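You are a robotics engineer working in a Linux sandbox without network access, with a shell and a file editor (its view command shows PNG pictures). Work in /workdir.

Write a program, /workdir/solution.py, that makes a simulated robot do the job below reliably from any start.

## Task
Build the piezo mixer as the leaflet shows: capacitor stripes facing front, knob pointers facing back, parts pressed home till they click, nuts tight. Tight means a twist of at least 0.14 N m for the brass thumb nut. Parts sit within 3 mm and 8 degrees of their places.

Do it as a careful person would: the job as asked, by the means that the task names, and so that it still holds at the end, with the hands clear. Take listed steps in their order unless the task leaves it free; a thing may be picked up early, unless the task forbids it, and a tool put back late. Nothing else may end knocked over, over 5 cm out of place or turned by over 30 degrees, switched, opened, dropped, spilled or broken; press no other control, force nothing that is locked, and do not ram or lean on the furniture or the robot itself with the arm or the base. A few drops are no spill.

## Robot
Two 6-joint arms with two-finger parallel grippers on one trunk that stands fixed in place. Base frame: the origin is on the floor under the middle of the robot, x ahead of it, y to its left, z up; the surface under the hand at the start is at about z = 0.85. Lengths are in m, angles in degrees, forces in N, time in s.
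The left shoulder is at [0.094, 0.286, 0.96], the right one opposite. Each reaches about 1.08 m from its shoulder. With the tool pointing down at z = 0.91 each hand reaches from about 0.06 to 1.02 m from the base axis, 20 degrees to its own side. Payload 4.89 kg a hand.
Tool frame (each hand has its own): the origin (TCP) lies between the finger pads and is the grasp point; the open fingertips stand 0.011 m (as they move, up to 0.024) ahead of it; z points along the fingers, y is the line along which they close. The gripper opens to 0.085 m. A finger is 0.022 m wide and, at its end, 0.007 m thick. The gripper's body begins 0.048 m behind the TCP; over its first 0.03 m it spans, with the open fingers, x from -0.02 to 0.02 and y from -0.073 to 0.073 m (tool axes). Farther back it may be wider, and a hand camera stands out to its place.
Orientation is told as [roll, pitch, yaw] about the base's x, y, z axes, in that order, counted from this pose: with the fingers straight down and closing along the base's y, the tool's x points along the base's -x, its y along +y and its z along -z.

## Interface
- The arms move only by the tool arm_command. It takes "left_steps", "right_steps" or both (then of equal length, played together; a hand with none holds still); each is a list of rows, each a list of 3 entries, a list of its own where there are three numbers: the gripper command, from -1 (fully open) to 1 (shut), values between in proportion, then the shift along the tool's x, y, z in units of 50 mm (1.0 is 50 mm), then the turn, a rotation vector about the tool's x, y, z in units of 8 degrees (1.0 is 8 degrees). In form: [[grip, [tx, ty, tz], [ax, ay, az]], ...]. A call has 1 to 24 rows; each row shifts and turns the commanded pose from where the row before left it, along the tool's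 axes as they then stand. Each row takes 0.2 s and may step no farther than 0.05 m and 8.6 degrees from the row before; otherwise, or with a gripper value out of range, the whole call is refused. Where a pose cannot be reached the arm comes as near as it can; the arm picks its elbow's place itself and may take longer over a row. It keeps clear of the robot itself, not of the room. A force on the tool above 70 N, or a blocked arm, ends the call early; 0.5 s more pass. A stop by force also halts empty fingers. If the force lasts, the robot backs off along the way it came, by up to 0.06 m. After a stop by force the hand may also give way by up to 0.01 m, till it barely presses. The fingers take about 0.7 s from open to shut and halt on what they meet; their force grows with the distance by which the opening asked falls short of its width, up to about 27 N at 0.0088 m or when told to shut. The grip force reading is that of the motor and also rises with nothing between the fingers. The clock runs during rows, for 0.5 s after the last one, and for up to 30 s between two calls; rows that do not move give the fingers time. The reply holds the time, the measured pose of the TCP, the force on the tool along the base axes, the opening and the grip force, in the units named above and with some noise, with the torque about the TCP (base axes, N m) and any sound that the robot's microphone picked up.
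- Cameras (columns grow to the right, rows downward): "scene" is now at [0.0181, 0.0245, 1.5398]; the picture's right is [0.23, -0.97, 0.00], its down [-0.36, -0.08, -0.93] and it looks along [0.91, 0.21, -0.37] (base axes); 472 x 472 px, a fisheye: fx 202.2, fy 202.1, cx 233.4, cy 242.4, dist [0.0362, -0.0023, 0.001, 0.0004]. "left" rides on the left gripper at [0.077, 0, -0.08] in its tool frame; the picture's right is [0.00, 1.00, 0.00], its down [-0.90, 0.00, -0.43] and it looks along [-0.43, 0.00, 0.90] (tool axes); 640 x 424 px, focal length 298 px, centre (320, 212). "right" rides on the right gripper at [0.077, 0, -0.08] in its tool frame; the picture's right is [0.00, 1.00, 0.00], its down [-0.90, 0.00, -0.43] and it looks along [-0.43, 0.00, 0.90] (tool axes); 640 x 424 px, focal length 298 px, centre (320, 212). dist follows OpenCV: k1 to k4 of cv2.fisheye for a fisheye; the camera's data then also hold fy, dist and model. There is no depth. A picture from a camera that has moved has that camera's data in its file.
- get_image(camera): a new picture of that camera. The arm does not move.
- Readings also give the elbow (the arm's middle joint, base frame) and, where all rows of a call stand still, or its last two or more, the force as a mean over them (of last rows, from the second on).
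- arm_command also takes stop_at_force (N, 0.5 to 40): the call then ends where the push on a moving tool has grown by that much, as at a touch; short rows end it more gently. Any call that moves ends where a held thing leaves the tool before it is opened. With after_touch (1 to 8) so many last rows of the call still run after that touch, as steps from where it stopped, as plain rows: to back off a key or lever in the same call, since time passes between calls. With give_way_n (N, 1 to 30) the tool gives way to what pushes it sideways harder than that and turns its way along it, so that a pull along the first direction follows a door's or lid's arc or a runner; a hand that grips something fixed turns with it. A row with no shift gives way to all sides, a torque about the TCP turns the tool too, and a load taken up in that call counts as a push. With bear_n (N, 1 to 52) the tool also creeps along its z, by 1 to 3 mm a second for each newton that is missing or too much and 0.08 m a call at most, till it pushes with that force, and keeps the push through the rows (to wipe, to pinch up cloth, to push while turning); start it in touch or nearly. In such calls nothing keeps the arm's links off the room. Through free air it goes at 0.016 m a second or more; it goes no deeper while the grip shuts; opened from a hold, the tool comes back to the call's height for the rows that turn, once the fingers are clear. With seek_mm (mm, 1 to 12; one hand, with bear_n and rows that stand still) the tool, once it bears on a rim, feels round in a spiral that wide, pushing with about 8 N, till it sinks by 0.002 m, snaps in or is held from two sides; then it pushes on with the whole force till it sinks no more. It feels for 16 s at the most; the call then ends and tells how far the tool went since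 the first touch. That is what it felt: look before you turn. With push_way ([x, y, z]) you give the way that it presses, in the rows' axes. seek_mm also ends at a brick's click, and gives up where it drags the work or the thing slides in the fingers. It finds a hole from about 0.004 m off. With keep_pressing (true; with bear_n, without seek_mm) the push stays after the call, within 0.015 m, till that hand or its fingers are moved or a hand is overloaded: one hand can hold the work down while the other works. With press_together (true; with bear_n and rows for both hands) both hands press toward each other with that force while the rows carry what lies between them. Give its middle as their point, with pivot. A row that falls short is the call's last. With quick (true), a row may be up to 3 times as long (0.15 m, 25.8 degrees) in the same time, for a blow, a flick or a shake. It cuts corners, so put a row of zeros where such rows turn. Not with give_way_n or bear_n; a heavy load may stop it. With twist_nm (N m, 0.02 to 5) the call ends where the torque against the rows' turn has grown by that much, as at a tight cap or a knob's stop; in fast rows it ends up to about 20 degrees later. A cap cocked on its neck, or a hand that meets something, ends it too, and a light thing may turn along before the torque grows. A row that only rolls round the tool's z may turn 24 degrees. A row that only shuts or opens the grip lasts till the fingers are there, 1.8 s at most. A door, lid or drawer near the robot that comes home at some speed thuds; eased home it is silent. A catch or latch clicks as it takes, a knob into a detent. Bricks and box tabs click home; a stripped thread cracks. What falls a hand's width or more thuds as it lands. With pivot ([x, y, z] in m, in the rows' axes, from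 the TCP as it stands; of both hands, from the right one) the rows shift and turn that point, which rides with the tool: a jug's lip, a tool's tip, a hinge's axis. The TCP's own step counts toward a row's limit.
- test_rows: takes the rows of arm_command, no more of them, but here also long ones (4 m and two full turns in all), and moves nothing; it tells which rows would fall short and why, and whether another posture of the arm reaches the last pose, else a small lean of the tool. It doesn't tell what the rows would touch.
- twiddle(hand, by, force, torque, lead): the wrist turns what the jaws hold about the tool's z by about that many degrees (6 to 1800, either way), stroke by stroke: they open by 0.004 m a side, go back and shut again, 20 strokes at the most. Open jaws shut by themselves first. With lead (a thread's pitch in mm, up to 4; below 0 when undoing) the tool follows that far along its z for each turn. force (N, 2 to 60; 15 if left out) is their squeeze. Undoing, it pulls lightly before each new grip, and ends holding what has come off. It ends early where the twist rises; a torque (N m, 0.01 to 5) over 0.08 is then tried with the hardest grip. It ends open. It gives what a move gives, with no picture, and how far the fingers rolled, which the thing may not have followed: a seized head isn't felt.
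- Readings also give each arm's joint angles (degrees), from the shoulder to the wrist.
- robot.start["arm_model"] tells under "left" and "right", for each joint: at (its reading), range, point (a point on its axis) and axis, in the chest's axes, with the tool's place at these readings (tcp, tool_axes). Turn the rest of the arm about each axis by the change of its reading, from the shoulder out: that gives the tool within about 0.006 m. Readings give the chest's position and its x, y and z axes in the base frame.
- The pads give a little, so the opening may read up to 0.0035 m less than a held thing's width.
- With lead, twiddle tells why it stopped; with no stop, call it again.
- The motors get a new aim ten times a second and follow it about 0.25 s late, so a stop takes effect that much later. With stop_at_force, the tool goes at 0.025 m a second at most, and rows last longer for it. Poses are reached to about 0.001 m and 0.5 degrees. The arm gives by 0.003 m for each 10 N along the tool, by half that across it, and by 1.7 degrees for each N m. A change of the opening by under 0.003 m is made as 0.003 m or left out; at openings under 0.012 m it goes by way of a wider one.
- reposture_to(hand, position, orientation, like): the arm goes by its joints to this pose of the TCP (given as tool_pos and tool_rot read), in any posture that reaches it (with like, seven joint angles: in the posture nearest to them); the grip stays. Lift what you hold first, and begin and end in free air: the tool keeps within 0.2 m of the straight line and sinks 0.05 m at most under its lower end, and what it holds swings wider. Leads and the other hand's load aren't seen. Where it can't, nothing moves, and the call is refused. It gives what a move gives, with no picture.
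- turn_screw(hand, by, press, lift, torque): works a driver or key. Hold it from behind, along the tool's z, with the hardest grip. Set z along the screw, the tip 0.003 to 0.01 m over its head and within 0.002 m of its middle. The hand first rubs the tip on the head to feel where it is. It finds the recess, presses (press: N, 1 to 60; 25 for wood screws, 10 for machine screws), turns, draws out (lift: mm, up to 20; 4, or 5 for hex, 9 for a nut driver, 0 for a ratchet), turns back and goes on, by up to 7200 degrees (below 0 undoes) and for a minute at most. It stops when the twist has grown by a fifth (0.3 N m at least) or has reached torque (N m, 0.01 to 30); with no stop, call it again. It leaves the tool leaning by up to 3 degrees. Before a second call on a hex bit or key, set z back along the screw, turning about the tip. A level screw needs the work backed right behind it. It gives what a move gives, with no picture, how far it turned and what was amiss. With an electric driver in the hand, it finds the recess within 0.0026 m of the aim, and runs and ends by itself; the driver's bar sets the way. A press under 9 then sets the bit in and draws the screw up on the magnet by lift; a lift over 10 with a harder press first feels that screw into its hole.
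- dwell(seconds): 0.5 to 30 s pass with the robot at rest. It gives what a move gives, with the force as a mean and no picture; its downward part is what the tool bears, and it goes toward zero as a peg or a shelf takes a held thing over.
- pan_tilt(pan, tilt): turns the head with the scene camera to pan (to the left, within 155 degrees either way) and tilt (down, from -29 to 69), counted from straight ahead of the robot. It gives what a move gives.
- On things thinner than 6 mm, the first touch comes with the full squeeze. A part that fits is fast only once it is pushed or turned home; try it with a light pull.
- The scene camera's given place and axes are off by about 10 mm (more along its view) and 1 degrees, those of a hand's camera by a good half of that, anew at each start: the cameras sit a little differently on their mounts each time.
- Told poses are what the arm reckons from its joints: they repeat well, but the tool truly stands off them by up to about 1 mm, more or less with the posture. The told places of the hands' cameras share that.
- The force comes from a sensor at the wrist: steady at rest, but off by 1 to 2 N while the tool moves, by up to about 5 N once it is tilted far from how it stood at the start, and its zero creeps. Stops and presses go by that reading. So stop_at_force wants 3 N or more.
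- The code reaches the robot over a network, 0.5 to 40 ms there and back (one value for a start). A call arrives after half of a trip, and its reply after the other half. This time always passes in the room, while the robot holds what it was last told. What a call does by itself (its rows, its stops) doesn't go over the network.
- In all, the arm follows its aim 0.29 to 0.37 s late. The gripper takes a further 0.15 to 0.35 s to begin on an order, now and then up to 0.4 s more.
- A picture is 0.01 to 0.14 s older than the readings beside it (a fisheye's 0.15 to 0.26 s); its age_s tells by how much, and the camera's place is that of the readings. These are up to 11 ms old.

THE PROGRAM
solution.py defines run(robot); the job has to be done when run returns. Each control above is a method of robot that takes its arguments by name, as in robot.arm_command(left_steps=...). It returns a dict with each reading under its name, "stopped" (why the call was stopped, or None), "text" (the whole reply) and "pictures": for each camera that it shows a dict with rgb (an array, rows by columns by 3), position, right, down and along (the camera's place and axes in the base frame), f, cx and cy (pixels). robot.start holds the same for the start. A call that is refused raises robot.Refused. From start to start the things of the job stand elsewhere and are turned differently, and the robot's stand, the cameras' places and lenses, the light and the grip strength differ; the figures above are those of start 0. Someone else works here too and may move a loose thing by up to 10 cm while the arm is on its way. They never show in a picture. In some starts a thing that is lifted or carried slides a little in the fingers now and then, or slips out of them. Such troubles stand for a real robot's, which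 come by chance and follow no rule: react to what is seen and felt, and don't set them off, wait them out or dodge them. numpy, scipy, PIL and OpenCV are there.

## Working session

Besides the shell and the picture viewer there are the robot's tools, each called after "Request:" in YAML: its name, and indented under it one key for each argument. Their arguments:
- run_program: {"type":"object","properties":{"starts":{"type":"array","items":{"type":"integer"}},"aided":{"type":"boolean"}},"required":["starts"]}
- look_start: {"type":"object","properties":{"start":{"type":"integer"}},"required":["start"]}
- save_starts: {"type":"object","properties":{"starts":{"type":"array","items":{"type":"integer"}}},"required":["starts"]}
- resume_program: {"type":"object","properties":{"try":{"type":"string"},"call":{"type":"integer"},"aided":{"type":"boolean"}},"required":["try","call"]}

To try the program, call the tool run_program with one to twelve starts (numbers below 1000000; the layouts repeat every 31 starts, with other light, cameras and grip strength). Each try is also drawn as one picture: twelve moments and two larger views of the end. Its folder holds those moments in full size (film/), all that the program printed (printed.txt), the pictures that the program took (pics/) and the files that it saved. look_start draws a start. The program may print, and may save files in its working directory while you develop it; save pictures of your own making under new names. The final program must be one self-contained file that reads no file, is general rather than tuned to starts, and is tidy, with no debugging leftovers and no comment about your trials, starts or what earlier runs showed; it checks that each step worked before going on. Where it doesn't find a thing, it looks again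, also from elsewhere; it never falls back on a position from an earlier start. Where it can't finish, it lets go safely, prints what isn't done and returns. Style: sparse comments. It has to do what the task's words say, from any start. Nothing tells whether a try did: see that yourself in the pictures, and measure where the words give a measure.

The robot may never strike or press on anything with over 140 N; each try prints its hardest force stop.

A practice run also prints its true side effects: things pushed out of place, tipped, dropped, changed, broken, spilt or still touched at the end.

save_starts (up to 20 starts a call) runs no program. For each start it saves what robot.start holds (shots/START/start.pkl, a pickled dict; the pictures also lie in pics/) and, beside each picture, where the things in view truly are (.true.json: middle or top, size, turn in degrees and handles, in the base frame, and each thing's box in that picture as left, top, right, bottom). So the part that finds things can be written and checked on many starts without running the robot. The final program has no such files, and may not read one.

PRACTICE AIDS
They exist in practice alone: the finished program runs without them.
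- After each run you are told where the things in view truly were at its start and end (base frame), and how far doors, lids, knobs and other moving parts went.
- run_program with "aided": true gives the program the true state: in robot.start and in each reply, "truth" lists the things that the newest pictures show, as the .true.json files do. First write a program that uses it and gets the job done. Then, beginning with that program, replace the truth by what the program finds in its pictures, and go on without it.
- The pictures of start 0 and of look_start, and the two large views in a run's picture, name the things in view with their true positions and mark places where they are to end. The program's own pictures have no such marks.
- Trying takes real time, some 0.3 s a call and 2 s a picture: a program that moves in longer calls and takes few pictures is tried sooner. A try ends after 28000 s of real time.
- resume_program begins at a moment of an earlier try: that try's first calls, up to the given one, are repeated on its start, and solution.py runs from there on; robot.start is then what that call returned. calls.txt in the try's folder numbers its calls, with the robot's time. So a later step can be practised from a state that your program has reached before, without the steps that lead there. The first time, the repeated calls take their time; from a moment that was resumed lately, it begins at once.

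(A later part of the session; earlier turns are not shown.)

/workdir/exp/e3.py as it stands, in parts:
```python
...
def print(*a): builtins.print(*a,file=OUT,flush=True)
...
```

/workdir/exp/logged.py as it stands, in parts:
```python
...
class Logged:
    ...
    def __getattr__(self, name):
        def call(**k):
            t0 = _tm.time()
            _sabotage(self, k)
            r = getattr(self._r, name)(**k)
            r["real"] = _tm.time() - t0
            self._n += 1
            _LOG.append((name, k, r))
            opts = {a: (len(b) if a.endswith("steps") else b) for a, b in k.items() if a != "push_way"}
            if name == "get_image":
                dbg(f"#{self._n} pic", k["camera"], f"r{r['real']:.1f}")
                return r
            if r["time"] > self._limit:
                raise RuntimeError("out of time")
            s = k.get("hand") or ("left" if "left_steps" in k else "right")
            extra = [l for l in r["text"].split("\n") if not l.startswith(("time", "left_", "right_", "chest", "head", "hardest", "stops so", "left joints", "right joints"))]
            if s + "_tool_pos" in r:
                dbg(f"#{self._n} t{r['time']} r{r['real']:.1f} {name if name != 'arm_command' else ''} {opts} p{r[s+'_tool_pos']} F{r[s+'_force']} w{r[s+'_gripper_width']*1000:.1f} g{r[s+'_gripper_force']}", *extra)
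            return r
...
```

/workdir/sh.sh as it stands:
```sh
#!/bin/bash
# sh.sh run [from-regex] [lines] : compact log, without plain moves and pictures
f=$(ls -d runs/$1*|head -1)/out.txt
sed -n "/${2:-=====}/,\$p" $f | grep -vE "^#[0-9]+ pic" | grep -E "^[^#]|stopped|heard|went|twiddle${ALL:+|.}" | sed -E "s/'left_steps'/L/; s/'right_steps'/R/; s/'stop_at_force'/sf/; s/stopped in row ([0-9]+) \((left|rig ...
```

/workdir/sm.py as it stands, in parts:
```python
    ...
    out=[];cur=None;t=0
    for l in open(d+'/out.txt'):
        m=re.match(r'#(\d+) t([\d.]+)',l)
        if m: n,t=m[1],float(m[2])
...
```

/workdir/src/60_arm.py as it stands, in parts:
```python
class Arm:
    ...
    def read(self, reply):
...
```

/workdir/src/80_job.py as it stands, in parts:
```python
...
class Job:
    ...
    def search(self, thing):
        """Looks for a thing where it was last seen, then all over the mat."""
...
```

Request:
run_program:
  starts: [2,5,6,7,8,10,13,14]
  aided: true

```text
start 2: the program ran to its end; ended at 370 s after 190 calls; force stops 0; side effects: mx can1 is still touched; picture: runs/017_start2/film.png
truly, at the start (base frame, m): mixer chassis middle [0.691, 0.172, 0.887], turned -174.0 degrees; mixer panel middle [0.941, 0.188, 0.872], turned -87.0 degrees; purple capacitor middle [0.769, 0.468, 0.873], turned -90.0 degrees; purple capacitor middle [0.764, 0.303, 0.861], turned -67.0 degrees; orange output module middle [0.64, 0.392, 0.862], turned 20.0 degrees; red channel card middle [0.673, 0.528, 0.856], turned 84.0 degrees; yellow channel card middle [0.707, 0.343, 0.856], turned 8.0 degrees; green channel card middle [0.625, 0.325, 0.856], turned -143.0 degrees; blue channel card middle [0.951, 0.456, 0.856],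 turned 21.0 degrees; brass thumb nut middle [0.657, -0.014, 0.855], turned -58.0 degrees; brass thumb nut middle [0.716, -0.047, 0.855], turned -88.0 degrees; brass thumb nut middle [0.805, -0.084, 0.855], turned -76.0 degrees; red level knob middle [0.732, -0.093, 0.858], turned -47.0 degrees; yellow level knob middle [0.904, -0.064, 0.858], turned -124.0 degrees; green level knob middle [0.766, -0.03, 0.858], turned -107.0 degrees; blue level knob middle [0.821, -0.154, 0.858], turned 155.0 degrees
truly, at the end (base frame, m): mixer chassis middle [0.689, 0.171, 0.887], turned -175.0 degrees; mixer panel middle [0.941, 0.188, 0.872], turned -87.0 degrees; block battery middle [0.755, 0.126, 0.877], turned -175.0 degrees; purple capacitor middle [0.686, 0.12, 0.892], turned 6.0 degrees; yellow channel card middle [0.707, 0.343, 0.856], turned 8.0 degrees; green channel card middle [0.625, 0.325, 0.856], turned -143.0 degrees; brass thumb nut middle [0.761, 0.053, 0.855], turned -83.0 degrees; brass thumb nut middle [0.657, -0.014, 0.855], turned -58.0 degrees; brass thumb nut middle [0.716, -0.047, 0.855], turned -88.0 degrees; blue level knob middle [0.821, -0.154, 0.858], turned 155.0 degrees; large black knob middle [0.805, 0.03, 0.858], turned -112.0 degrees; pink parts rack middle [0.805, 0.42, 0.857], turned -90.0 degrees; piezo mixer leaflet middle [1.139, 0.175, 0.983], turned -90.0 degrees
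Stopped: the capacitor didn't click home. Not done: capacitor, capacitor, module, red card, yellow card, green card, blue card, panel, nut, nut, nut, nut, red knob, yellow knob, green knob, blue knob, black knob
real 626 cpu 69 from 23:59:01

start 5: the program ran to its end; ended at 2313 s after 1120 calls; force stops 0; side effects: none; picture: runs/017_start5/film.png
truly, at the start (base frame, m): mixer chassis middle [0.604, 0.165, 0.887], turned -54.0 degrees; mixer panel middle [0.845, 0.162, 0.872], turned -90.0 degrees; block battery middle [0.584, 0.557, 0.859], turned 26.0 degrees; purple capacitor middle [0.712, 0.457, 0.873], turned -93.0 degrees; purple capacitor middle [0.708, 0.361, 0.873], turned -93.0 degrees; orange output module middle [0.501, 0.358, 0.862], turned -16.0 degrees; red channel card middle [0.471, 0.469, 0.856], turned -74.0 degrees; yellow channel card middle [0.75, 0.553, 0.856], turned -139.0 degrees; green channel card middle [0.573, 0.372, 0.856], turned 95.0 degrees; blue channel card middle [0.894, 0.384, 0.856], turned 63.0 degrees; brass thumb nut middle [0.649, -0.013, 0.855], turned -86.0 degrees; brass thumb nut middle [0.588, -0.09, 0.855], turned -59.0 degrees; brass thumb nut middle [0.588, -0.024, 0.855], turned -70.0 degrees; brass thumb nut middle [0.706, -0.072, 0.855], turned 131.0 degrees; red level knob middle [0.756, -0.082, 0.858], turned -41.0 degrees; yellow level knob middle [0.828, -0.045, 0.858], turned -169.0 degrees
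truly, at the end (base frame, m): mixer chassis middle [0.605, 0.163, 0.887], turned -54.0 degrees; mixer panel middle [0.605, 0.163, 0.92], turned -55.0 degrees; block battery middle [0.611, 0.244, 0.877], turned -55.0 degrees; brass thumb nut middle [0.649, -0.013, 0.855], turned -86.0 degrees; brass thumb nut middle [0.723, 0.104, 0.917], turned 119.0 degrees; red level knob middle [0.756, -0.082, 0.858], turned -41.0 degrees; yellow level knob middle [0.828, -0.045, 0.858], turned -169.0 degrees; green level knob middle [0.776, -0.014, 0.858], turned -68.0 degrees; blue level knob middle [0.668, -0.161, 0.858], turned -35.0 degrees; panel rest middle [0.845, 0.162, 0.856], turned -90.0 degrees; piezo mixer leaflet middle [1.039, 0.175, 0.983], turned -90.0 degrees; pink parts rack middle [0.746, 0.408, 0.857], turned -93.0 degrees; sponge middle [0.65, -0.43, 0.866]; green battery cell middle [0.765, -0.298, 0.859], turned 0.0 degrees; battery tester middle [0.66, -0.57, 0.861], turned -90.0 degrees; purple battery cell middle [0.765, -0.328, 0.859], turned 0.0 degrees
truly, parts that move: middle left small parts cabinet drawer slides from 0 (shut) to 125 (open) mm: 0 at the start, 0 to 0 on the way, 0 at the end; bottom left small parts cabinet drawer slides from 0 (shut) to 125 (open) mm: 0 at the start, 0 to 0 on the way, 0 at the end; top left small parts cabinet drawer slides from 0 (shut) to 125 (open) mm: 0 at the start, 0 to 0 on the way, 0 at the end
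Stopped: the nut didn't come tight. Not done: nut, nut, red knob, yellow knob, green knob, blue knob, black knob
real 4362 cpu 108 from 23:59:38

start 6: the program ran to its end; ended at 1260 s after 661 calls; force stops 0; side effects: none; picture: runs/017_start6/film.png
truly, at the start (base frame, m): mixer chassis middle [0.516, 0.15, 0.887], turned -3.0 degrees; mixer panel middle [0.748, 0.175, 0.872], turned -90.0 degrees; block battery middle [0.632, 0.346, 0.859], turned -162.0 degrees; purple capacitor middle [0.462, 0.469, 0.873], turned -90.0 degrees; purple capacitor middle [0.463, 0.373, 0.873], turned -90.0 degrees; orange output module middle [0.607, 0.478, 0.862], turned 63.0 degrees; red channel card middle [0.605, 0.538, 0.856], turned -161.0 degrees; yellow channel card middle [0.743, 0.505, 0.856], turned 94.0 degrees; green channel card middle [0.727, 0.377, 0.856], turned -103.0 degrees; blue channel card middle [0.752, 0.436, 0.856], turned 85.0 degrees; brass thumb nut middle [0.506, -0.031, 0.855], turned -113.0 degrees; brass thumb nut middle [0.551, 0.001, 0.855], turned 115.0 degrees; brass thumb nut middle [0.592, -0.025, 0.855], turned -92.0 degrees; brass thumb nut middle [0.616, 0.017, 0.855], turned -105.0 degrees; red level knob middle [0.688, -0.1, 0.858], turned -63.0 degrees; yellow level knob middle [0.763, -0.036, 0.858], turned 28.0 degrees
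truly, at the end (base frame, m): mixer chassis middle [0.511, 0.149, 0.887], turned -3.0 degrees; mixer panel middle [0.512, 0.15, 0.92], turned -3.0 degrees; brass thumb nut middle [0.625, 0.082, 0.917], turned -78.0 degrees; brass thumb nut middle [0.392, 0.092, 0.917], turned -66.0 degrees; brass thumb nut middle [0.631, 0.206, 0.917], turned 103.0 degrees; red level knob middle [0.429, 0.107, 0.921], turned -3.0 degrees; yellow level knob middle [0.465, 0.105, 0.921], turned -4.0 degrees; green level knob middle [0.501, 0.103, 0.921], turned -3.0 degrees; blue level knob middle [0.537, 0.102, 0.921], turned -2.0 degrees; sponge middle [0.55, -0.43, 0.866]; battery tester middle [0.56, -0.57, 0.861], turned -90.0 degrees; white battery cell middle [0.665, -0.358, 0.859], turned 0.0 degrees; purple battery cell middle [0.665, -0.328, 0.859], turned 0.0 degrees; blue parts tray middle [0.665, -0.34, 0.861], turned -90.0 degrees; green battery cell middle [0.665, -0.298, 0.859], turned 0.0 degrees; grey scrap tray middle [0.675, -0.54, 0.862], turned -90.0 degrees
truly, parts that move: middle left small parts cabinet drawer slides from 0 (shut) to 125 (open) mm: 0 at the start, 0 to 0 on the way, 0 at the end; bottom left small parts cabinet drawer slides from 0 (shut) to 125 (open) mm: 0 at the start, 0 to 0 on the way, 0 at the end; top left small parts cabinet drawer slides from 0 (shut) to 125 (open) mm: 0 at the start, 0 to 0 on the way, 0 at the end
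real 2255 cpu 104 from 23:59:02

start 7: the program ran to its end; ended at 1351 s after 734 calls; force stops 0; side effects: none; picture: runs/017_start7/film.png
truly, at the start (base frame, m): mixer chassis middle [0.641, 0.165, 0.887], turned 69.0 degrees; mixer panel middle [0.893, 0.162, 0.872], turned -91.0 degrees; block battery middle [0.639, 0.431, 0.859], turned -23.0 degrees; purple capacitor middle [0.741, 0.459, 0.873], turned -94.0 degrees; purple capacitor middle [0.734, 0.363, 0.873], turned -95.0 degrees; orange output module middle [0.919, 0.35, 0.862], turned -11.0 degrees; red channel card middle [0.895, 0.518, 0.856], turned 7.0 degrees; yellow channel card middle [0.768, 0.455, 0.871], turned 173.0 degrees; green channel card middle [0.992, 0.434, 0.856], turned 67.0 degrees; blue channel card middle [0.772, 0.53, 0.856], turned -41.0 degrees; brass thumb nut middle [0.686, -0.022, 0.855], turned -92.0 degrees; brass thumb nut middle [0.6, -0.042, 0.855], turned -109.0 degrees; brass thumb nut middle [0.746, -0.013, 0.855], turned -98.0 degrees; brass thumb nut middle [0.649, -0.074, 0.855], turned -70.0 degrees; red level knob middle [0.732, -0.074, 0.858], turned 151.0 degrees; yellow level knob middle [0.778, -0.051, 0.858], turned -171.0 degrees
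truly, at the end (base frame, m): mixer chassis middle [0.638, 0.165, 0.887], turned 69.0 degrees; mixer panel middle [0.638, 0.165, 0.92], turned 69.0 degrees; brass thumb nut middle [0.539, 0.078, 0.917], turned 106.0 degrees; brass thumb nut middle [0.738, 0.252, 0.917], turned 81.0 degrees; brass thumb nut middle [0.622, 0.297, 0.917], turned 106.0 degrees; brass thumb nut middle [0.655, 0.034, 0.917], turned 39.0 degrees; red level knob middle [0.653, 0.074, 0.921], turned 67.0 degrees; yellow level knob middle [0.666, 0.108, 0.921], turned 67.0 degrees; green level knob middle [0.678, 0.141, 0.921], turned 69.0 degrees; blue level knob middle [0.691, 0.175, 0.921], turned 72.0 degrees; large black knob middle [0.698, 0.221, 0.921], turned 69.0 degrees; sponge middle [0.7, -0.43, 0.866]; sprung tester contact middle [0.69, -0.545, 0.868], slid to -0.0 (shut 0.0, open 0.003)
truly, parts that move: middle left small parts cabinet drawer slides from 0 (shut) to 125 (open) mm: 0 at the start, 0 to 0 on the way, 0 at the end; bottom left small parts cabinet drawer slides from 0 (shut) to 125 (open) mm: 0 at the start, 0 to 0 on the way, 0 at the end; sprung tester contact slides from 0 (shut) to 3 (open) mm: -0 at the start, -0 to -0 on the way, -0 at the end
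real 2337 cpu 114 from 23:59:42

start 8: the program ran to its end; ended at 1416 s after 783 calls; force stops 0; side effects: none; picture: runs/017_start8/film.png
truly, at the start (base frame, m): mixer chassis middle [0.72, 0.275, 0.887], turned -90.0 degrees; mixer panel middle [0.898, 0.275, 0.872], turned -90.0 degrees; block battery middle [0.858, 0.452, 0.859], turned -92.0 degrees; purple capacitor middle [0.719, 0.568, 0.873], turned -90.0 degrees; purple capacitor middle [0.719, 0.472, 0.873], turned -90.0 degrees; orange output module middle [0.851, 0.638, 0.862], turned -32.0 degrees; red channel card middle [0.583, 0.61, 0.856], turned 10.0 degrees; yellow channel card middle [0.543, 0.515, 0.856], turned -15.0 degrees; green channel card middle [0.568, 0.4, 0.856], turned -164.0 degrees; blue channel card middle [0.576, 0.288, 0.856], turned 62.0 degrees; brass thumb nut middle [0.638, 0.09, 0.855], turned -77.0 degrees; brass thumb nut middle [0.654, 0.048, 0.855], turned 125.0 degrees; brass thumb nut middle [0.77, 0.084, 0.855], turned -107.0 degrees; brass thumb nut middle [0.624, -0.005, 0.855], turned -77.0 degrees; red level knob middle [0.774, 0.019, 0.858], turned -30.0 degrees; yellow level knob middle [0.873, 0.092, 0.858], turned -176.0 degrees
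truly, at the end (base frame, m): mixer chassis middle [0.718, 0.273, 0.887], turned -91.0 degrees; mixer panel middle [0.717, 0.272, 0.92], turned -91.0 degrees; brass thumb nut middle [0.779, 0.155, 0.917], turned 112.0 degrees; brass thumb nut middle [0.655, 0.157, 0.917], turned 81.0 degrees; yellow level knob middle [0.673, 0.318, 0.921], turned -89.0 degrees; green level knob middle [0.672, 0.282, 0.921], turned -91.0 degrees; blue level knob middle [0.672, 0.246, 0.921], turned -92.0 degrees; large black knob middle [0.681, 0.199, 0.921], turned -92.0 degrees; sprung tester contact middle [0.69, -0.445, 0.868], slid to -0.0 (shut 0.0, open 0.003); sponge middle [0.7, -0.33, 0.866]; battery tester middle [0.71, -0.47, 0.861], turned -90.0 degrees
truly, parts that move: middle left small parts cabinet drawer slides from 0 (shut) to 125 (open) mm: 0 at the start, 0 to 0 on the way, 0 at the end; bottom left small parts cabinet drawer slides from 0 (shut) to 125 (open) mm: 0 at the start, 0 to 0 on the way, 0 at the end; top left small parts cabinet drawer slides from 0 (shut) to 125 (open) mm: 0 at the start, 0 to 0 on the way, 0 at the end; sprung tester contact slides from 0 (shut) to 3 (open) mm: -0 at the start, -0 to -0 on the way, -0 at the end
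real 2516 cpu 131 from 23:59:02

start 10: the program ran to its end; ended at 1333 s after 703 calls; force stops 0; side effects: none; picture: runs/017_start10/film.png
truly, at the start (base frame, m): mixer chassis middle [0.703, 0.183, 0.887], turned -130.0 degrees; mixer panel middle [0.945, 0.153, 0.872], turned -92.0 degrees; block battery middle [0.996, 0.341, 0.859], turned -69.0 degrees; purple capacitor middle [0.776, 0.476, 0.873], turned -90.0 degrees; purple capacitor middle [0.775, 0.38, 0.873], turned -90.0 degrees; orange output module middle [0.701, 0.382, 0.862], turned 136.0 degrees; red channel card middle [0.824, 0.544, 0.856], turned 128.0 degrees; yellow channel card middle [0.677, 0.504, 0.856], turned 110.0 degrees; green channel card middle [0.602, 0.381, 0.856], turned -96.0 degrees; blue channel card middle [0.963, 0.449, 0.856], turned 145.0 degrees; brass thumb nut middle [0.683, -0.039, 0.855], turned -121.0 degrees; brass thumb nut middle [0.736, -0.049, 0.855], turned -118.0 degrees; brass thumb nut middle [0.736, -0.004, 0.855], turned -17.0 degrees; brass thumb nut middle [0.803, -0.035, 0.855], turned -76.0 degrees; red level knob middle [0.882, -0.071, 0.858], turned -56.0 degrees; yellow level knob middle [0.898, -0.014, 0.858], turned -161.0 degrees
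truly, at the end (base frame, m): mixer chassis middle [0.703, 0.182, 0.887], turned -130.0 degrees; mixer panel middle [0.703, 0.181, 0.92], turned -130.0 degrees; brass thumb nut middle [0.826, 0.231, 0.917], turned 57.0 degrees; brass thumb nut middle [0.731, 0.311, 0.917], turned 167.0 degrees; brass thumb nut middle [0.674, 0.053, 0.917], turned 37.0 degrees; red level knob middle [0.719, 0.273, 0.921], turned -130.0 degrees; yellow level knob middle [0.696, 0.245, 0.921], turned -129.0 degrees; green level knob middle [0.673, 0.218, 0.921], turned -128.0 degrees
truly, parts that move: bottom left small parts cabinet drawer slides from 0 (shut) to 125 (open) mm: 0 at the start, 0 to 0 on the way, 0 at the end; middle left small parts cabinet drawer slides from 0 (shut) to 125 (open) mm: 0 at the start, 0 to 0 on the way, 0 at the end; top left small parts cabinet drawer slides from 0 (shut) to 125 (open) mm: 0 at the start, 0 to 0 on the way, 0 at the end; middle middle small parts cabinet drawer slides from 0 (shut) to 125 (open) mm: 0 at the start, 0 to 0 on the way, 0 at the end
real 2364 cpu 108 from 23:59:42

start 13: the program ran to its end; ended at 1299 s after 696 calls; force stops 0; side effects: none; picture: runs/017_start13/film.png
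truly, at the start (base frame, m): mixer chassis middle [0.639, 0.181, 0.887], turned 8.0 degrees; mixer panel middle [0.894, 0.208, 0.872], turned -92.0 degrees; block battery middle [0.561, 0.586, 0.859], turned -171.0 degrees; purple capacitor middle [0.74, 0.529, 0.873], turned -77.0 degrees; purple capacitor middle [0.762, 0.435, 0.873], turned -77.0 degrees; orange output module middle [0.947, 0.441, 0.862], turned 42.0 degrees; red channel card middle [0.915, 0.53, 0.856], turned 88.0 degrees; yellow channel card middle [0.92, 0.384, 0.856], turned 85.0 degrees; green channel card middle [0.777, 0.336, 0.856], turned 99.0 degrees; blue channel card middle [0.66, 0.388, 0.856], turned 83.0 degrees; brass thumb nut middle [0.623, 0.056, 0.855], turned -118.0 degrees; brass thumb nut middle [0.573, 0.004, 0.855], turned -68.0 degrees; brass thumb nut middle [0.618, 0.001, 0.855], turned 12.0 degrees; brass thumb nut middle [0.756, -0.032, 0.855], turned -61.0 degrees; red level knob middle [0.693, -0.046, 0.858], turned 59.0 degrees; yellow level knob middle [0.807, -0.007, 0.858], turned -171.0 degrees
truly, at the end (base frame, m): mixer chassis middle [0.635, 0.18, 0.887], turned 8.0 degrees; mixer panel middle [0.635, 0.179, 0.92], turned 8.0 degrees; brass thumb nut middle [0.51, 0.224, 0.917], turned 97.0 degrees; brass thumb nut middle [0.759, 0.135, 0.917], turned 74.0 degrees; brass thumb nut middle [0.528, 0.101, 0.917], turned 61.0 degrees; red level knob middle [0.562, 0.122, 0.921], turned 8.0 degrees; yellow level knob middle [0.598, 0.128, 0.921], turned 9.0 degrees; green level knob middle [0.633, 0.133, 0.921], turned 8.0 degrees; large black knob middle [0.713, 0.155, 0.921], turned 8.0 degrees; sponge middle [0.7, -0.38, 0.866]; sprung tester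 contact middle [0.69, -0.495, 0.868], slid to -0.0 (shut 0.0, open 0.003); battery tester middle [0.71, -0.52, 0.861], turned -90.0 degrees
truly, parts that move: sprung tester contact slides from 0 (shut) to 3 (open) mm: -0 at the start, -0 to -0 on the way, -0 at the end
real 2273 cpu 109 from 23:59:01

start 14: the program ran to its end; ended at 1979 s after 1158 calls; force stops 0; side effects: none; picture: runs/017_start14/film.png
truly, at the start (base frame, m): mixer chassis middle [0.77, 0.175, 0.887], turned -90.0 degrees; mixer panel middle [0.94, 0.161, 0.872], turned -91.0 degrees; block battery middle [0.918, 0.343, 0.859], turned -11.0 degrees; purple capacitor middle [0.769, 0.468, 0.873], turned -90.0 degrees; purple capacitor middle [0.767, 0.317, 0.861], turned -86.0 degrees; orange output module middle [0.662, 0.514, 0.862], turned 108.0 degrees; red channel card middle [0.725, 0.401, 0.856], turned -1.0 degrees; yellow channel card middle [0.643, 0.242, 0.856], turned 73.0 degrees; green channel card middle [0.673, 0.353, 0.856], turned 24.0 degrees; blue channel card middle [1.026, 0.455, 0.856], turned -19.0 degrees; brass thumb nut middle [0.685, 0.003, 0.855], turned -81.0 degrees; brass thumb nut middle [0.662, -0.046, 0.855], turned 173.0 degrees; brass thumb nut middle [0.781, -0.002, 0.855], turned -83.0 degrees; brass thumb nut middle [0.726, -0.064, 0.855], turned -108.0 degrees; red level knob middle [0.846, -0.119, 0.858], turned -54.0 degrees; yellow level knob middle [0.901, -0.02, 0.858], turned -180.0 degrees
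truly, at the end (base frame, m): mixer chassis middle [0.796, 0.158, 0.887], turned -82.0 degrees; mixer panel middle [0.795, 0.158, 0.92], turned -82.0 degrees; brass thumb nut middle [0.49, -0.04, 0.855], turned -82.0 degrees; brass thumb nut middle [0.751, 0.033, 0.917], turned -47.0 degrees; brass thumb nut middle [0.781, -0.002, 0.855], turned -83.0 degrees; red level knob middle [0.846, -0.119, 0.858], turned -54.0 degrees; yellow level knob middle [0.901, -0.02, 0.858], turned -180.0 degrees; green level knob middle [0.83, -0.07, 0.858], turned -102.0 degrees; blue level knob middle [0.736, -0.139, 0.858], turned -8.0 degrees
Stopped: the nut didn't get into its seat. Not done: nut, nut, red knob, yellow knob, green knob, blue knob, black knob
real 3104 cpu 203 from 23:59:40
```

```bash
cd /workdir; export OMP_NUM_THREADS=1 PYTHONPATH=/workdir:$PYTHONPATH; python sm.py 017; W=170 bash sh.sh 017_start2 '===== cap' 50
```

```text
2 [370s] bat: L5.0~ doubt-capacitor R2.0 sk noclick tapT 119s | cap: L2.4 sk noclick slid sk noclick tapF !!#97 the capacitor didn't click home!! !!#102 the capacitor isn't in its seat!! R0.2L6.8 slid noclick tapF !!#152 the capacitor didn't click home!! tapF !!#161 the capacitor didn't click home!! tapF !!#171 the capacitor didn't click home!! tapF !!#180 the capacitor didn't click home!! tapF !!#190 the capacitor didn't click home!!
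5 [2313s] bat: L5.1~ R1.0 !!#38 the battery slipped out of the fingers!! L1.0 slid sk 116s | cap: L0.2 sk 32s | cap: L2.3 sk 35s | mod: L0.2 sk 36s | redc: L1.5~ L0.5R6.6 sk 76s | yelc: L7.7~ L0.5R6.6 sk 91s | grec: L0.6R6.6 sk 63s | bluc: L0.7R6.6 sk 64s | nut: R0.8 126s | nut: R0.8 !!#382 the nut slipped out of the fingers!! R0.8 sk sk sk !!#453 the nut didn't find its seat!! L0.8 sk sk sk !!#541 the nut didn't find its seat!! L0.8 537s | nut: R0.8 sk sk slid sk !!#680 the nut didn't find its seat!! L0.8 sk !!#792 the nut didn't come tight!! !!#858 the nut didn't come tight!! !!#923 the nut didn't come tight!! !!#989 the nut didn't come tight!! !!#1054 the nut didn't come tight!! !!#1120 the nut didn't come tight!!
6 [1260s] bat: L2.8 sk 66s | cap: L0.3 sk 37s | cap: L1.6 sk 36s | mod: L2.1 sk noclick sk 65s | redc: L3.1~ L0.7R6.7 sk 90s | yelc: L2.7~ L0.5R6.7 sk 88s | grec: L0.6R6.8 sk 65s | bluc: L1.1R5.9 L0.5R6.7 sk 69s | nut: L0.8 118s | nut: L0.8 122s | nut: L0.8 126s | nut: R0.8 122s | redk: R0.1 y-3.7 y-1.4 44s | yelk: L0.1 y-0.6 35s | grek: R0.3 sk noclick tapT y-0.3 46s | bluk: R0.5 y-1.3 37s | blak: R0.2 sk y-1.2
7 [1351s] bat: L2.4 sk 61s | cap: L0.5 sk noclick tapT 51s | cap: L9.9~ !!#72 the fingers didn't close on the yellow card as expected!! L6.0 sk noclick slid tapT 86s | mod: L0.2 sk 32s | redc: L3.1~ R0.6L6.7 sk 86s | yelc: L10.7~ R0.6L6.5 sk 88s | grec: L14.2~ L0.6R6.6 sk 85s | bluc: L11.1~ R0.5L6.6 sk 92s | pan: L2.2 !!#352 the seat of the panel is out of reach!! L2.3 68s | nut: R0.8 121s | nut: L0.8 128s | nut: L0.8 121s | nut: L0.8 119s | redk: R0.2 y-2.8 34s | yelk: L0.4 sk noclick tapT y-1.5 47s | grek: L0.4 y-4. y-1.7 43s | bluk: L0.2 y2.6 30s | blak: L4.3 y0.5
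8 [1416s] bat: L1.0 !!#22 the battery slipped out of the fingers!! doubt-capacitor L5.3~ R6.1~ L4.9~ L1.4 slid sk !!#113 the battery stands too high!! tapT 211s | cap: L0.2 sk 36s | cap: L1.8 sk 35s | mod: L2.8~ L0.3 sk 66s | redc: L4.6~ R0.6L6.6 sk 90s | yelc: L0.6~ R0.6L6.6 sk 85s | grec: L0.5~ R0.6L6.5 !!#347 the arm didn't get to its goal!! !!#350 the green card slipped out of the fingers!! R0.6L6.6 sk 122s | bluc: R2.6L6.5 sk 64s | nut: L0.8 123s | nut: L0.8 124s | nut: L0.8 117s | nut: L0.8 125s | redk: L0.2 y-0.8 29s | yelk: L0.3 sk y2.9 35s | grek: L0.0 sk y0.8 35s | bluk: L0.2 y-1.1 33s | blak: L3.2 y-0.3
10 [1332s] bat: L0.9~ L1.1 sk 91s | cap: L0.1 sk 33s | cap: L2.3 sk 31s | mod: L0.2 sk 36s | redc: L7.3~ R0.7L6.7 sk 97s | yelc: L3.2~ R1.1L6.8 sk 98s | grec: L0.6~ R0.5L6.8 sk 91s | bluc: L1.9~ L0.6R6.7 sk 90s | nut: L0.8 126s | nut: L0.8 124s | nut: R0.8 120s | nut: L0.8 135s | redk: L3.3 y9.1 y2.1 44s | yelk: R2.2 y8.4 y3.1 48s | grek: L0.1 y2.1 36s | bluk: R0.4 y3. 37s | blak: R0.7 y-0.1
13 [1299s] bat: L2.3~ R1.3 slid 97s | cap: L0.3 sk 36s | cap: L2.7 sk 37s | mod: L0.6 sk 33s | redc: L2.0R4.3 sk 61s | yelc: L0.6R6.8 slid !!#176 the yellow card sits askew in the fingers!! !!#179 the yellow card slipped out of the fingers!! L0.2 sk 119s | grec: L0.5R6.8 !!#245 the green card sits askew in the fingers!! R0.7L6.7 sk 132s | bluc: L0.5R6.8 sk 58s | pan: L0.3 slid 42s | nut: R0.8 124s | nut: L0.8 130s | nut: L0.8 122s | nut: L0.8 119s | redk: L0.1 y-1. 30s | yelk: L0.4 L0.5 y2.3 36s | grek: R0.3 y-0. 36s | bluk: R0.0 y3.4 28s | blak: R1.6 slid y-0.6
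14 [1979s] bat: L1.0 slid sk noclick tapT 83s | cap: L4.4~ L2.3 sk noclick slid tapT 90s | cap: R0.3L7.3 !!#121 the capacitor slipped out of the fingers!! L2.9~ R0.3L5.4 sk noclick slid slid !!#197 the capacitor didn't find its seat!! R0.5L5.7 R0.4L4.4 sk noclick !!#267 the capacitor sits askew in the fingers!! R0.2L5.2 sk noclick !!#322 the capacitor sits askew in the fingers!! R0.2L5.5 !!#385 the capacitor didn't find its seat!! L0.8 sk !!#423 the capacitor stands too high!! tapT 585s | mod: L1.5~ slid L0.2 sk 63s | redc: L0.6~ R0.7L6.5 sk 90s | yelc: R1.2L5.6 sk 71s | grec: L0.5~ R0.7L6.5 sk 87s | bluc: L8.0~ R0.6L6.6 sk 83s | pan: L0.9 L2.5 L2.5 L2.4 L2.4 L2.4 L2.4 L2.5 L2.5 L1.4 !!#703 the panel met something above its seat!! L3.1 89s | nut: L0.8 120s | nut: L0.8 !!#799 the nut slipped out of the fingers!! R0.8 142s | nut: R0.0~ R0.0~ R0.0~ R0.0~ R0.0~ R0.0~ R0.0~ R0.0~ R0.0~ R0.0~ R0.0~ R0.0~ R0.0~ R0.0~ R0.0~ R0.0~ R0.0~ R0.0~ R0.0~ R0.0~
===== cap cpu 58
 end f0.70 pins 1.15
 end f0.63 pins -1.16
found cap [763.8 301.3 860.6] [10 -0.7 0 ] True 1.39 E[-0.2 -1.7 -0.4] tilt 90/90 yaw 15.6
plan cap True [('left', (2.4), ([4.2, 0 , 29.3, -2.6, 0 , -9.7]))]
 track cap [0.6 -1 0 0 0 3.6] f0.75 l1.48 2000 E[-0.3 -1.4 0 ] tilt 0/0 yaw 2.8
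 track cap [0 -0.1 0 0 0 0.9] f0.74 l1.50 2957 E[-0.3 -1.5 0 ] tilt 0/0 yaw 3.7
 held cap [0.2 0.1 0 0.1 0 0.3] f0.63 l1.39 E[-0.3 -1.7 -0.1] tilt 0/0 yaw 3.5
 alt [-0.2 0.1 0.5 0.3 0 1 ] 0.04
 held cap [0 -0.1 0 0.1 0 0.3] f0.62 l1.25 E[-1.7 -0.9 -0.3] tilt 0/0 yaw 2.9
 alt [-1.1 0 0.6 0.3 -1.4 1 ] 0.07
 track chassis [-1.6 -1.4 0 0 0 -0.2] f0.58 l1.63 82250 E[-0.8 -1.4 0 ] tilt 0/0 yaw -0.1
 held cap [0 0 0 0 0 0.1] f0.62 l0.19 E[-1.4 -0.3 -0.2] tilt 0/0 yaw 3.0
 alt [-1.1 0 0.7 0.2 -1.3 0.7] 0.07
 track chassis [0.4 0.4 0 0 0 0 ] f0.56 l1.56 124027 E[-0.4 -1 0 ] tilt 0/0 yaw -0.1
#79 t177.7 {L: 6, sf: 5} p[0.6816, 0.1169, 0.9125] F[-0.3, 1.5, -0.5] w22.0 g28.0 STOP@3
 touched [0 -0.4 7.7 -0.2 0.2 -0.3] E[-0.9 -0.6 -0.3] tilt 0/3 yaw 4.6
#80 t195.0 {L: 6, 'bear_n': 23.124, 'seek_mm': 4} p[0.6753, 0.1193, 0.908] F[0.8, 3.1, 8.4] w21.6 g27.4 went: [-0.0066, 0.0024, -0.0042]
 pressed False [-5.9 2.4 3.3 0.5 -0.6 0.9] E[-1 -0.9 -3.8] tilt 1/10 yaw 7.8
 held cap [0 0 0 0 0 -0.1] f0.41 l0.63 E[-1 -1 -3.8] tilt 1/10 yaw 7.9
 alt [-3.6 -0.1 -1.2 7.1 -8.8 38 ] 0.31
 SLID cap [-3.6 -0.1 -1.2 7.1 -8.8 38 ] f0.72 l0.73 E[0.8 -0.9 -1.7] tilt 10/10 yaw -31.2
 track chassis [0.3 0 0 0 0 -0.1] f0.54 l1.57 131748 E[-0.2 -1.1 0 ] tilt 0/0 yaw -0.2
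 held cap [0.2 0.1 0 0 0 0 ] f0.66 l1.06 E[-0.2 -0.5 -1.6] tilt 0/1 yaw -31.3
 alt [0.7 0.1 -0.6 0.1 0.2 0.6] 0.02
 track chassis [-0.5 -0.4 0 0 0 0.1] f0.61 l1.68 68610 E[-0.7 -1.4 0 ] tilt 0/0 yaw -0.1
 held cap [-0.2 0 0 0 0 0 ] f0.65 l0.96 E[0.5 -0.3 -1 ] tilt 0/1 yaw -30.3
 alt [0 0 -0.6 2.9 -0.8 28.9] 0.03
 track chassis [0.1 0.5 0 0 0 0 ] f0.51 l1.68 97415 E[-0.6 -0.9 0 ] tilt 0/0 yaw -0.1
#90 t208.5 {L: 6, sf: 5} p[0.6827, 0.1167, 0.9087] F[-0.1, 0.8, 0.5] w21.6 g27.4 STOP@5
 touched [-0.5 0.9 5.4 0.3 -0.1 0.1] E[0.4 -0.4 -1.7] tilt 0/0 yaw -31.0
#91 t214.3 {L: 6, 'bear_n': 23.369999999999997, 'seek_mm': 4} p[0.6807, 0.1168, 0.9083] F[1.0, 1.0, 1.6] w21.6 g27.5 went: [-0.0021, 0.0002, -0.0003] SANK
 pressed False [-1.4 1.2 5.1 0.8 -2.2 0 ] E[0.1 -0.1 -2 ] tilt 2/1 yaw -29.1
 held cap [-0.1 0 0 0 0 0.2] f0.63 l1.03 E[0.1 -0.1 -2 ] tilt 2/1 yaw -29.3
 alt [0.4 0 -0.9 0 0.3 0.1] 0.04
 track chassis [0.3 0 0 0 0 0.1] f0.51 l1.66 103712 E[-0.2 -0.9 0 ] tilt 0/0 yaw 0.0
 tapped False -11.986817260358217
TROUBLE the cap didn't click home
 track chassis [-0.2 -0.5 0 0 0 0 ] f0.58 l1.65 72026 E[-0.5 -1.3 0 ] tilt 0/0 yaw -0.0
 seated cap [0 0.2 0.2 0 0 -177 ] f0.18 l-1.34 E[19.1 8.1 -1.9] tilt 0/90 yaw 62.5
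TROUBLE the cap isn't in its seat
 end f0.73 pins -1.29
 end f0.68 pins -1.07
found cap [665.6 108.1 886.2] [-7.8 -6.3 0 ] True 1.23 E[-0.4 -0.9 -0.8] tilt 90/90 yaw -89.7
 end f0.67 pins -1.13
 end f0.60 pins -0.31
found cap [659.6 105.2 885.5] [-8.4 -5.5 0 ] True 0.86 E[-6.4 -3.8 -1.5] tilt 90/90 yaw 89.8
plan cap True [('right', (0.2), ([13.3, -9.3, -1 , -8.2, 5.7, 0 ])), ('left', (6.8), ([0 , 0 , 38.3, 0 , 0 , -10 ]))]
 track cap [2.9 2 0 0 0 -3.2] f0.69 l0.75 1545 E[-3.3 -2.2 -1.5] tilt 90/90 yaw 86.6
 track cap [0.3 0.3 0 0 0 0.2] f0.64 l0.75 2260 E[-3 -1.9 -1.5] tilt 90/90 yaw 86.8
```

```bash
cd /workdir && cat > ins.py <<'E'
"ins.py kind runs... : table of insertions"
import sys,glob,re
kind=sys.argv[1]
def nums(s): return [float(x) for x in s.split()]
for run in sys.argv[2:]:
  for d in sorted(glob.glob(f'/workdir/runs/{run}*'),key=lambda d:int(d.split('start')[1])):
    L=open(d+'/out.txt').read().split('\n');cur='';ch=None
    for i,l in enumerate(L):
        if l.startswith('====='): cur=l
        if l.startswith('  track chassis'):
            m=re.search(r'E\[(.*?)\].*yaw (\S+)',l); ch=(nums(m[1]),float(m[2])) if m else None
        if l.startswith('  touched') and kind in cur:
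            m=re.search(r'touched \[(.*?)\] E\[(.*?)\] tilt (\d+)/(\d+) yaw (\S+)',l)
            if not m or not ch: continue
            D,E=nums(m[1]),nums(m[2]); side='L' if 'left_steps' in L[i-1] else 'R'
            p=re.search(r'#(\d+)',L[i-1])[1]
            w=re.search(r'first touch: \[(.*?)\]',L[i+1]); g=re.search(r' g([\d.]+)',L[i+1])[1]
            dt=float(re.search(r' t([\d.]+)',L[i+1])[1])-float(re.search(r' t([\d.]+)',L[i-1])[1])
            w=[round(float(x)*1000,1) for x in w[1].split(',')] if w else ''
            print(d.split('/')[-1].replace('_start','/'),side,p,f'g{float(g):.0f} h{D[2]} true({D[0]-E[0]+ch[0][0]:.1f},{D[1]-E[1]+ch[0][1]:.1f}) t{m[4]} y{D[5]-float(m[5])+ch[1]:.1f}',w,f'{dt:.0f}s','SNAP' if 'snap' in L[i+1] else '-')
E
python ins.py cap 013 014 017
```

```text
013/0 L 56 g26 h7.6 true(0.2,-0.3) t2 y-3.1 [2.6, -4.4, -4.7] 17s -
013/0 L 66 g27 h6.6 true(0.2,0.8) t1 y-5.1 [4.8, -3.9, -3.2] 17s -
013/0 L 77 g27 h5.0 true(0.3,-0.3) t0 y1.0 [-1.1, 1.0, -6.0] 8s SNAP
013/0 R 114 g26 h6.9 true(0.4,0.9) t0 y-1.0 [-0.2, -1.1, -12.9] 7s SNAP
013/1 L 50 g35 h5.8 true(-0.5,-0.5) t0 y-1.0 [0.0, 0.3, -8.6] 6s SNAP
013/1 L 71 g34 h6.3 true(0.0,-0.5) t0 y0.9 [-1.0, 1.1, -10.1] 8s SNAP
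013/3 L 55 g30 h8.0 true(0.0,0.2) t1 y1.9 [-0.9, -0.2, -8.0] 8s SNAP
013/3 L 133 g30 h8.5 true(1.5,1.1) t2 y-1.9 [-0.3, -1.5, -11.2] 11s SNAP
013/4 L 51 g29 h5.7 true(-0.1,0.5) t0 y-0.1 [0.8, -0.2, -10.0] 9s SNAP
013/4 L 73 g30 h7.8 true(0.0,0.1) t0 y-2.0 [-0.1, 0.0, -10.0] 4s SNAP
014/7 L 55 g26 h5.9 true(0.5,0.0) t0 y-0.9 [-0.4, -0.1, -6.7] 8s SNAP
014/9 L 56 g37 h5.6 true(0.3,-0.1) t0 y-1.0 [0.0, -2.5, -5.6] 12s SNAP
014/9 L 117 g37 h7.9 true(1.4,-0.8) t1 y1.0 [-0.9, -0.2, -7.8] 18s SNAP
014/11 L 51 g32 h7.3 true(0.3,-0.2) t0 y0.0 [0.1, 0.2, -5.4] 5s SNAP
014/11 L 73 g32 h7.2 true(0.2,-0.1) t0 y2.0 [0.4, -0.3, -7.1] 4s SNAP
014/12 L 72 g30 h7.0 true(0.3,0.0) t0 y1.0 [-1.4, 0.7, -9.1] 10s SNAP
014/12 L 93 g30 h5.6 true(1.2,-0.1) t0 y1.0 [0.0, -0.2, -8.6] 7s SNAP
017/2 L 79 g27 h7.7 true(0.5,-0.8) t3 y-5.0 [-6.6, 2.4, -4.2] 17s -
017/2 L 90 g28 h5.4 true(-1.5,0.4) t0 y31.0 [-2.1, 0.2, -0.3] 6s -
017/2 L 145 g28 h2.3 true(-0.6,-1.8) t179 y-65.6  3s -
017/5 L 80 g26 h6.4 true(0.2,0.3) t0 y0.0 [1.1, 0.8, -7.1] 5s SNAP
017/5 L 100 g25 h5.8 true(0.8,0.5) t1 y1.0 [0.2, 0.2, -7.4] 8s SNAP
017/6 L 49 g43 h5.6 true(-0.2,0.9) t1 y-0.0 [1.6, -2.5, -5.9] 11s SNAP
017/6 L 71 g43 h5.5 true(-0.4,-0.4) t0 y1.1 [-1.2, 1.6, -5.7] 8s SNAP
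017/7 L 55 g25 h6.2 true(-0.5,-0.2) t0 y-1.0 [-1.8, 0.6, -4.1] 6s -
017/7 L 99 g26 h6.0 true(0.5,-0.1) t1 y0.1 [-1.0, -1.8, -6.1] 17s -
017/8 L 142 g44 h5.8 true(0.2,0.2) t0 y-0.1 [-0.5, -2.4, -5.5] 10s SNAP
017/8 L 164 g43 h6.1 true(0.8,0.5) t1 y-1.0 [0.1, -0.2, -5.8] 8s SNAP
017/10 L 66 g26 h5.9 true(-0.3,-0.5) t0 y0.0 [0.5, 0.2, -6.0] 9s SNAP
017/10 L 88 g26 h5.5 true(-0.2,-0.4) t1 y0.0 [0.3, -0.4, -5.8] 4s SNAP
017/13 L 67 g43 h7.3 true(-0.7,0.7) t1 y-0.9 [0.0, 0.3, -6.9] 4s SNAP
017/13 L 87 g43 h7.8 true(-0.2,0.7) t0 y1.9 [-0.4, -1.8, -7.6] 9s SNAP
017/14 L 85 g25 h7.4 true(-0.9,-0.6) t1 y3.0 [-0.3, -2.8, -6.4] 10s -
017/14 L 184 g25 h7.1 true(0.8,-0.5) t1 y1.1 [4.2, 1.1, -7.5] 18s -
017/14 L 266 g24 h12.2 true(-0.4,-0.3) t3 y1.0 [0.2, -0.1, -9.6] 11s -
017/14 L 321 g25 h17.6 true(-1.0,-2.6) t1 y12.1 [-0.6, 4.7, -8.9] 17s -
017/14 L 419 g25 h11.8 true(0.9,0.1) t1 y-1.0 [5.0, 5.4, -6.2] 14s SNAP
```

```bash
cd /workdir && python ins.py mod 013 014 017; python ins.py batt 013 014 017; python ins.py card 017 | head -20
```

```text
013/0 L 137 g27 h5.3 true(-0.5,0.2) t1 y0.1 [0.6, -0.9, -5.3] 8s SNAP
013/1 L 91 g35 h6.0 true(0.7,-1.8) t1 y0.0 [-0.6, 0.6, -6.8] 5s SNAP
013/3 R 174 g29 h5.9 true(0.4,0.6) t1 y0.0 [1.7, 0.7, -5.1] 8s SNAP
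013/4 L 95 g29 h5.7 true(-0.1,-0.0) t1 y0.0 [0.1, 0.1, -6.8] 4s SNAP
014/9 L 138 g36 h6.1 true(-1.0,-0.7) t0 y0.0 [2.6, -0.3, -5.4] 8s SNAP
014/11 L 101 g32 h6.9 true(1.0,2.3) t1 y0.0 [-0.5, -2.0, -6.7] 4s SNAP
014/12 L 113 g30 h5.0 true(0.9,0.0) t1 y0.0 [2.3, 0.3, -5.0] 8s SNAP
017/5 L 121 g26 h8.1 true(0.6,0.7) t0 y-0.9 [0.5, -1.3, -6.9] 9s SNAP
017/6 L 91 g43 h5.9 true(0.4,-0.3) t0 y0.0 [-1.6, -0.1, 0.5] 17s -
017/6 L 102 g43 h5.8 true(0.5,0.4) t0 y-1.0 [-0.6, -2.7, -5.3] 9s SNAP
017/7 L 126 g26 h8.2 true(0.5,-0.1) t1 y0.1 [-0.4, 0.1, -6.4] 4s SNAP
017/8 L 204 g44 h6.1 true(-0.2,0.2) t0 y-0.0 [-1.3, 0.9, -5.1] 6s SNAP
017/10 L 110 g27 h7.3 true(-0.1,-0.7) t0 y-1.0 [-0.6, -1.4, -5.7] 8s SNAP
017/13 L 108 g43 h6.2 true(-0.5,-0.3) t0 y0.0 [-1.8, 0.9, -5.0] 6s SNAP
017/14 L 469 g25 h8.7 true(-0.4,0.5) t0 y0.0 [-0.5, -2.3, -5.4] 10s SNAP
013/0 L 28 g27 h5.8 true(-1.4,-0.2) t3 y0.0 [0.1, 0.1, -6.9] 6s SNAP
013/1 L 28 g34 h6.2 true(-0.7,-0.4) t5 y0.1 [-1.2, -1.1, -7.2] 8s SNAP
013/3 L 28 g30 h6.4 true(-0.8,-0.4) t0 y0.0 [0.4, 1.5, -7.0] 5s SNAP
013/4 L 30 g30 h6.5 true(-1.0,-0.3) t3 y-1.0 [1.5, -2.2, -10.1] 8s SNAP
014/7 L 30 g26 h7.5 true(-0.8,-1.3) t0 y0.0 [-0.2, 0.0, -6.1] 7s SNAP
014/9 L 30 g37 h6.8 true(0.2,1.4) t1 y-0.0 [0.5, 0.1, -5.9] 8s SNAP
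014/11 L 30 g32 h6.9 true(-1.5,-0.3) t0 y-0.1 [-0.8, 0.2, -6.2] 11s SNAP
014/12 L 45 g30 h5.7 true(0.0,1.7) t0 y0.0 [0.4, 0.3, -6.2] 8s SNAP
017/2 R 46 g28 h6.8 true(-0.6,0.2) t0 y0.0 [-0.6, -1.8, -3.9] 17s -
017/5 L 58 g25 h6.7 true(-1.1,1.7) t1 y0.0 [0.2, 0.7, -6.0] 7s SNAP
017/6 L 29 g43 h6.6 true(0.0,-0.6) t0 y-0.1 [-1.8, 0.0, -7.0] 5s SNAP
017/7 L 28 g26 h5.6 true(0.2,-1.3) t1 y0.1 [-0.1, 0.1, -6.2] 6s SNAP
017/8 L 109 g44 h8.0 true(-0.4,0.9) t2 y0.0 [-0.6, 0.5, -6.1] 6s SNAP
017/10 L 45 g26 h5.4 true(0.4,0.4) t0 y-0.0 [0.6, -0.3, -6.1] 6s SNAP
017/13 R 46 g42 h3.7 true(-2.1,-0.3) t1 y0.0  3s SNAP
017/14 L 31 g24 h5.3 true(1.3,1.5) t2 y0.0 [-4.2, 0.3, -2.6] 17s -
017/5 R 164 g26 h6.2 true(0.0,0.2) t0 y0.0 [0.9, -2.8, -5.1] 10s SNAP
017/5 R 215 g26 h6.7 true(1.0,0.5) t1 y0.0 [-0.2, -0.4, -5.7] 6s SNAP
017/5 R 253 g26 h6.8 true(0.8,0.6) t0 y-0.1 [-0.3, -0.5, -5.7] 6s SNAP
017/5 R 289 g26 h7.1 true(0.5,0.7) t0 y0.0 [-0.6, -0.7, -6.0] 6s SNAP
017/6 R 152 g43 h5.1 true(-0.1,0.1) t0 y-0.1 [-3.1, 0.0, -4.5] 11s SNAP
017/6 R 205 g43 h5.4 true(-0.1,0.9) t0 y1.0 [0.3, -0.4, -5.3] 6s SNAP
017/6 R 243 g43 h5.5 true(0.0,0.7) t0 y-0.0 [0.2, -0.1, -5.2] 6s SNAP
017/6 R 286 g43 h5.6 true(0.1,0.3) t0 y0.0 [0.3, -0.7, -5.3] 6s SNAP
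017/7 L 177 g26 h5.5 true(1.1,-0.2) t0 y1.1 [-0.6, 0.2, -5.5] 4s SNAP
017/7 L 230 g26 h6.2 true(1.5,-0.8) t0 y1.0 [-0.9, 0.1, -6.0] 6s SNAP
017/7 R 281 g26 h5.1 true(-0.3,0.5) t0 y1.0 [0.5, 0.0, -5.9] 8s SNAP
017/7 L 337 g26 h5.6 true(1.1,-0.2) t1 y0.1 [-0.8, 0.3, -5.5] 5s SNAP
017/8 L 259 g44 h5.9 true(0.7,0.0) t0 y0.0 [-0.1, -0.1, -5.4] 5s SNAP
017/8 L 314 g44 h5.1 true(0.2,0.1) t0 y0.0 [-0.3, 0.0, -5.4] 5s SNAP
017/8 L 388 g44 h5.8 true(1.0,0.1) t0 y0.0 [-0.9, -0.2, -5.8] 7s SNAP
017/8 L 425 g44 h4.7 true(-0.7,0.1) t1 y0.1 [0.5, 0.2, -5.2] 4s SNAP
017/10 L 164 g25 h5.9 true(0.3,-0.2) t0 y0.0 [-0.8, 0.3, -5.3] 7s SNAP
017/10 L 220 g26 h5.5 true(0.6,0.4) t0 y0.0 [2.4, 1.9, -5.0] 10s SNAP
017/10 L 273 g26 h4.9 true(-0.3,-0.1) t0 y0.0 [-0.6, 0.6, -4.4] 10s SNAP
017/10 R 325 g25 h5.7 true(0.1,-0.6) t0 y-1.1 [-1.2, -1.4, -5.3] 10s SNAP
```

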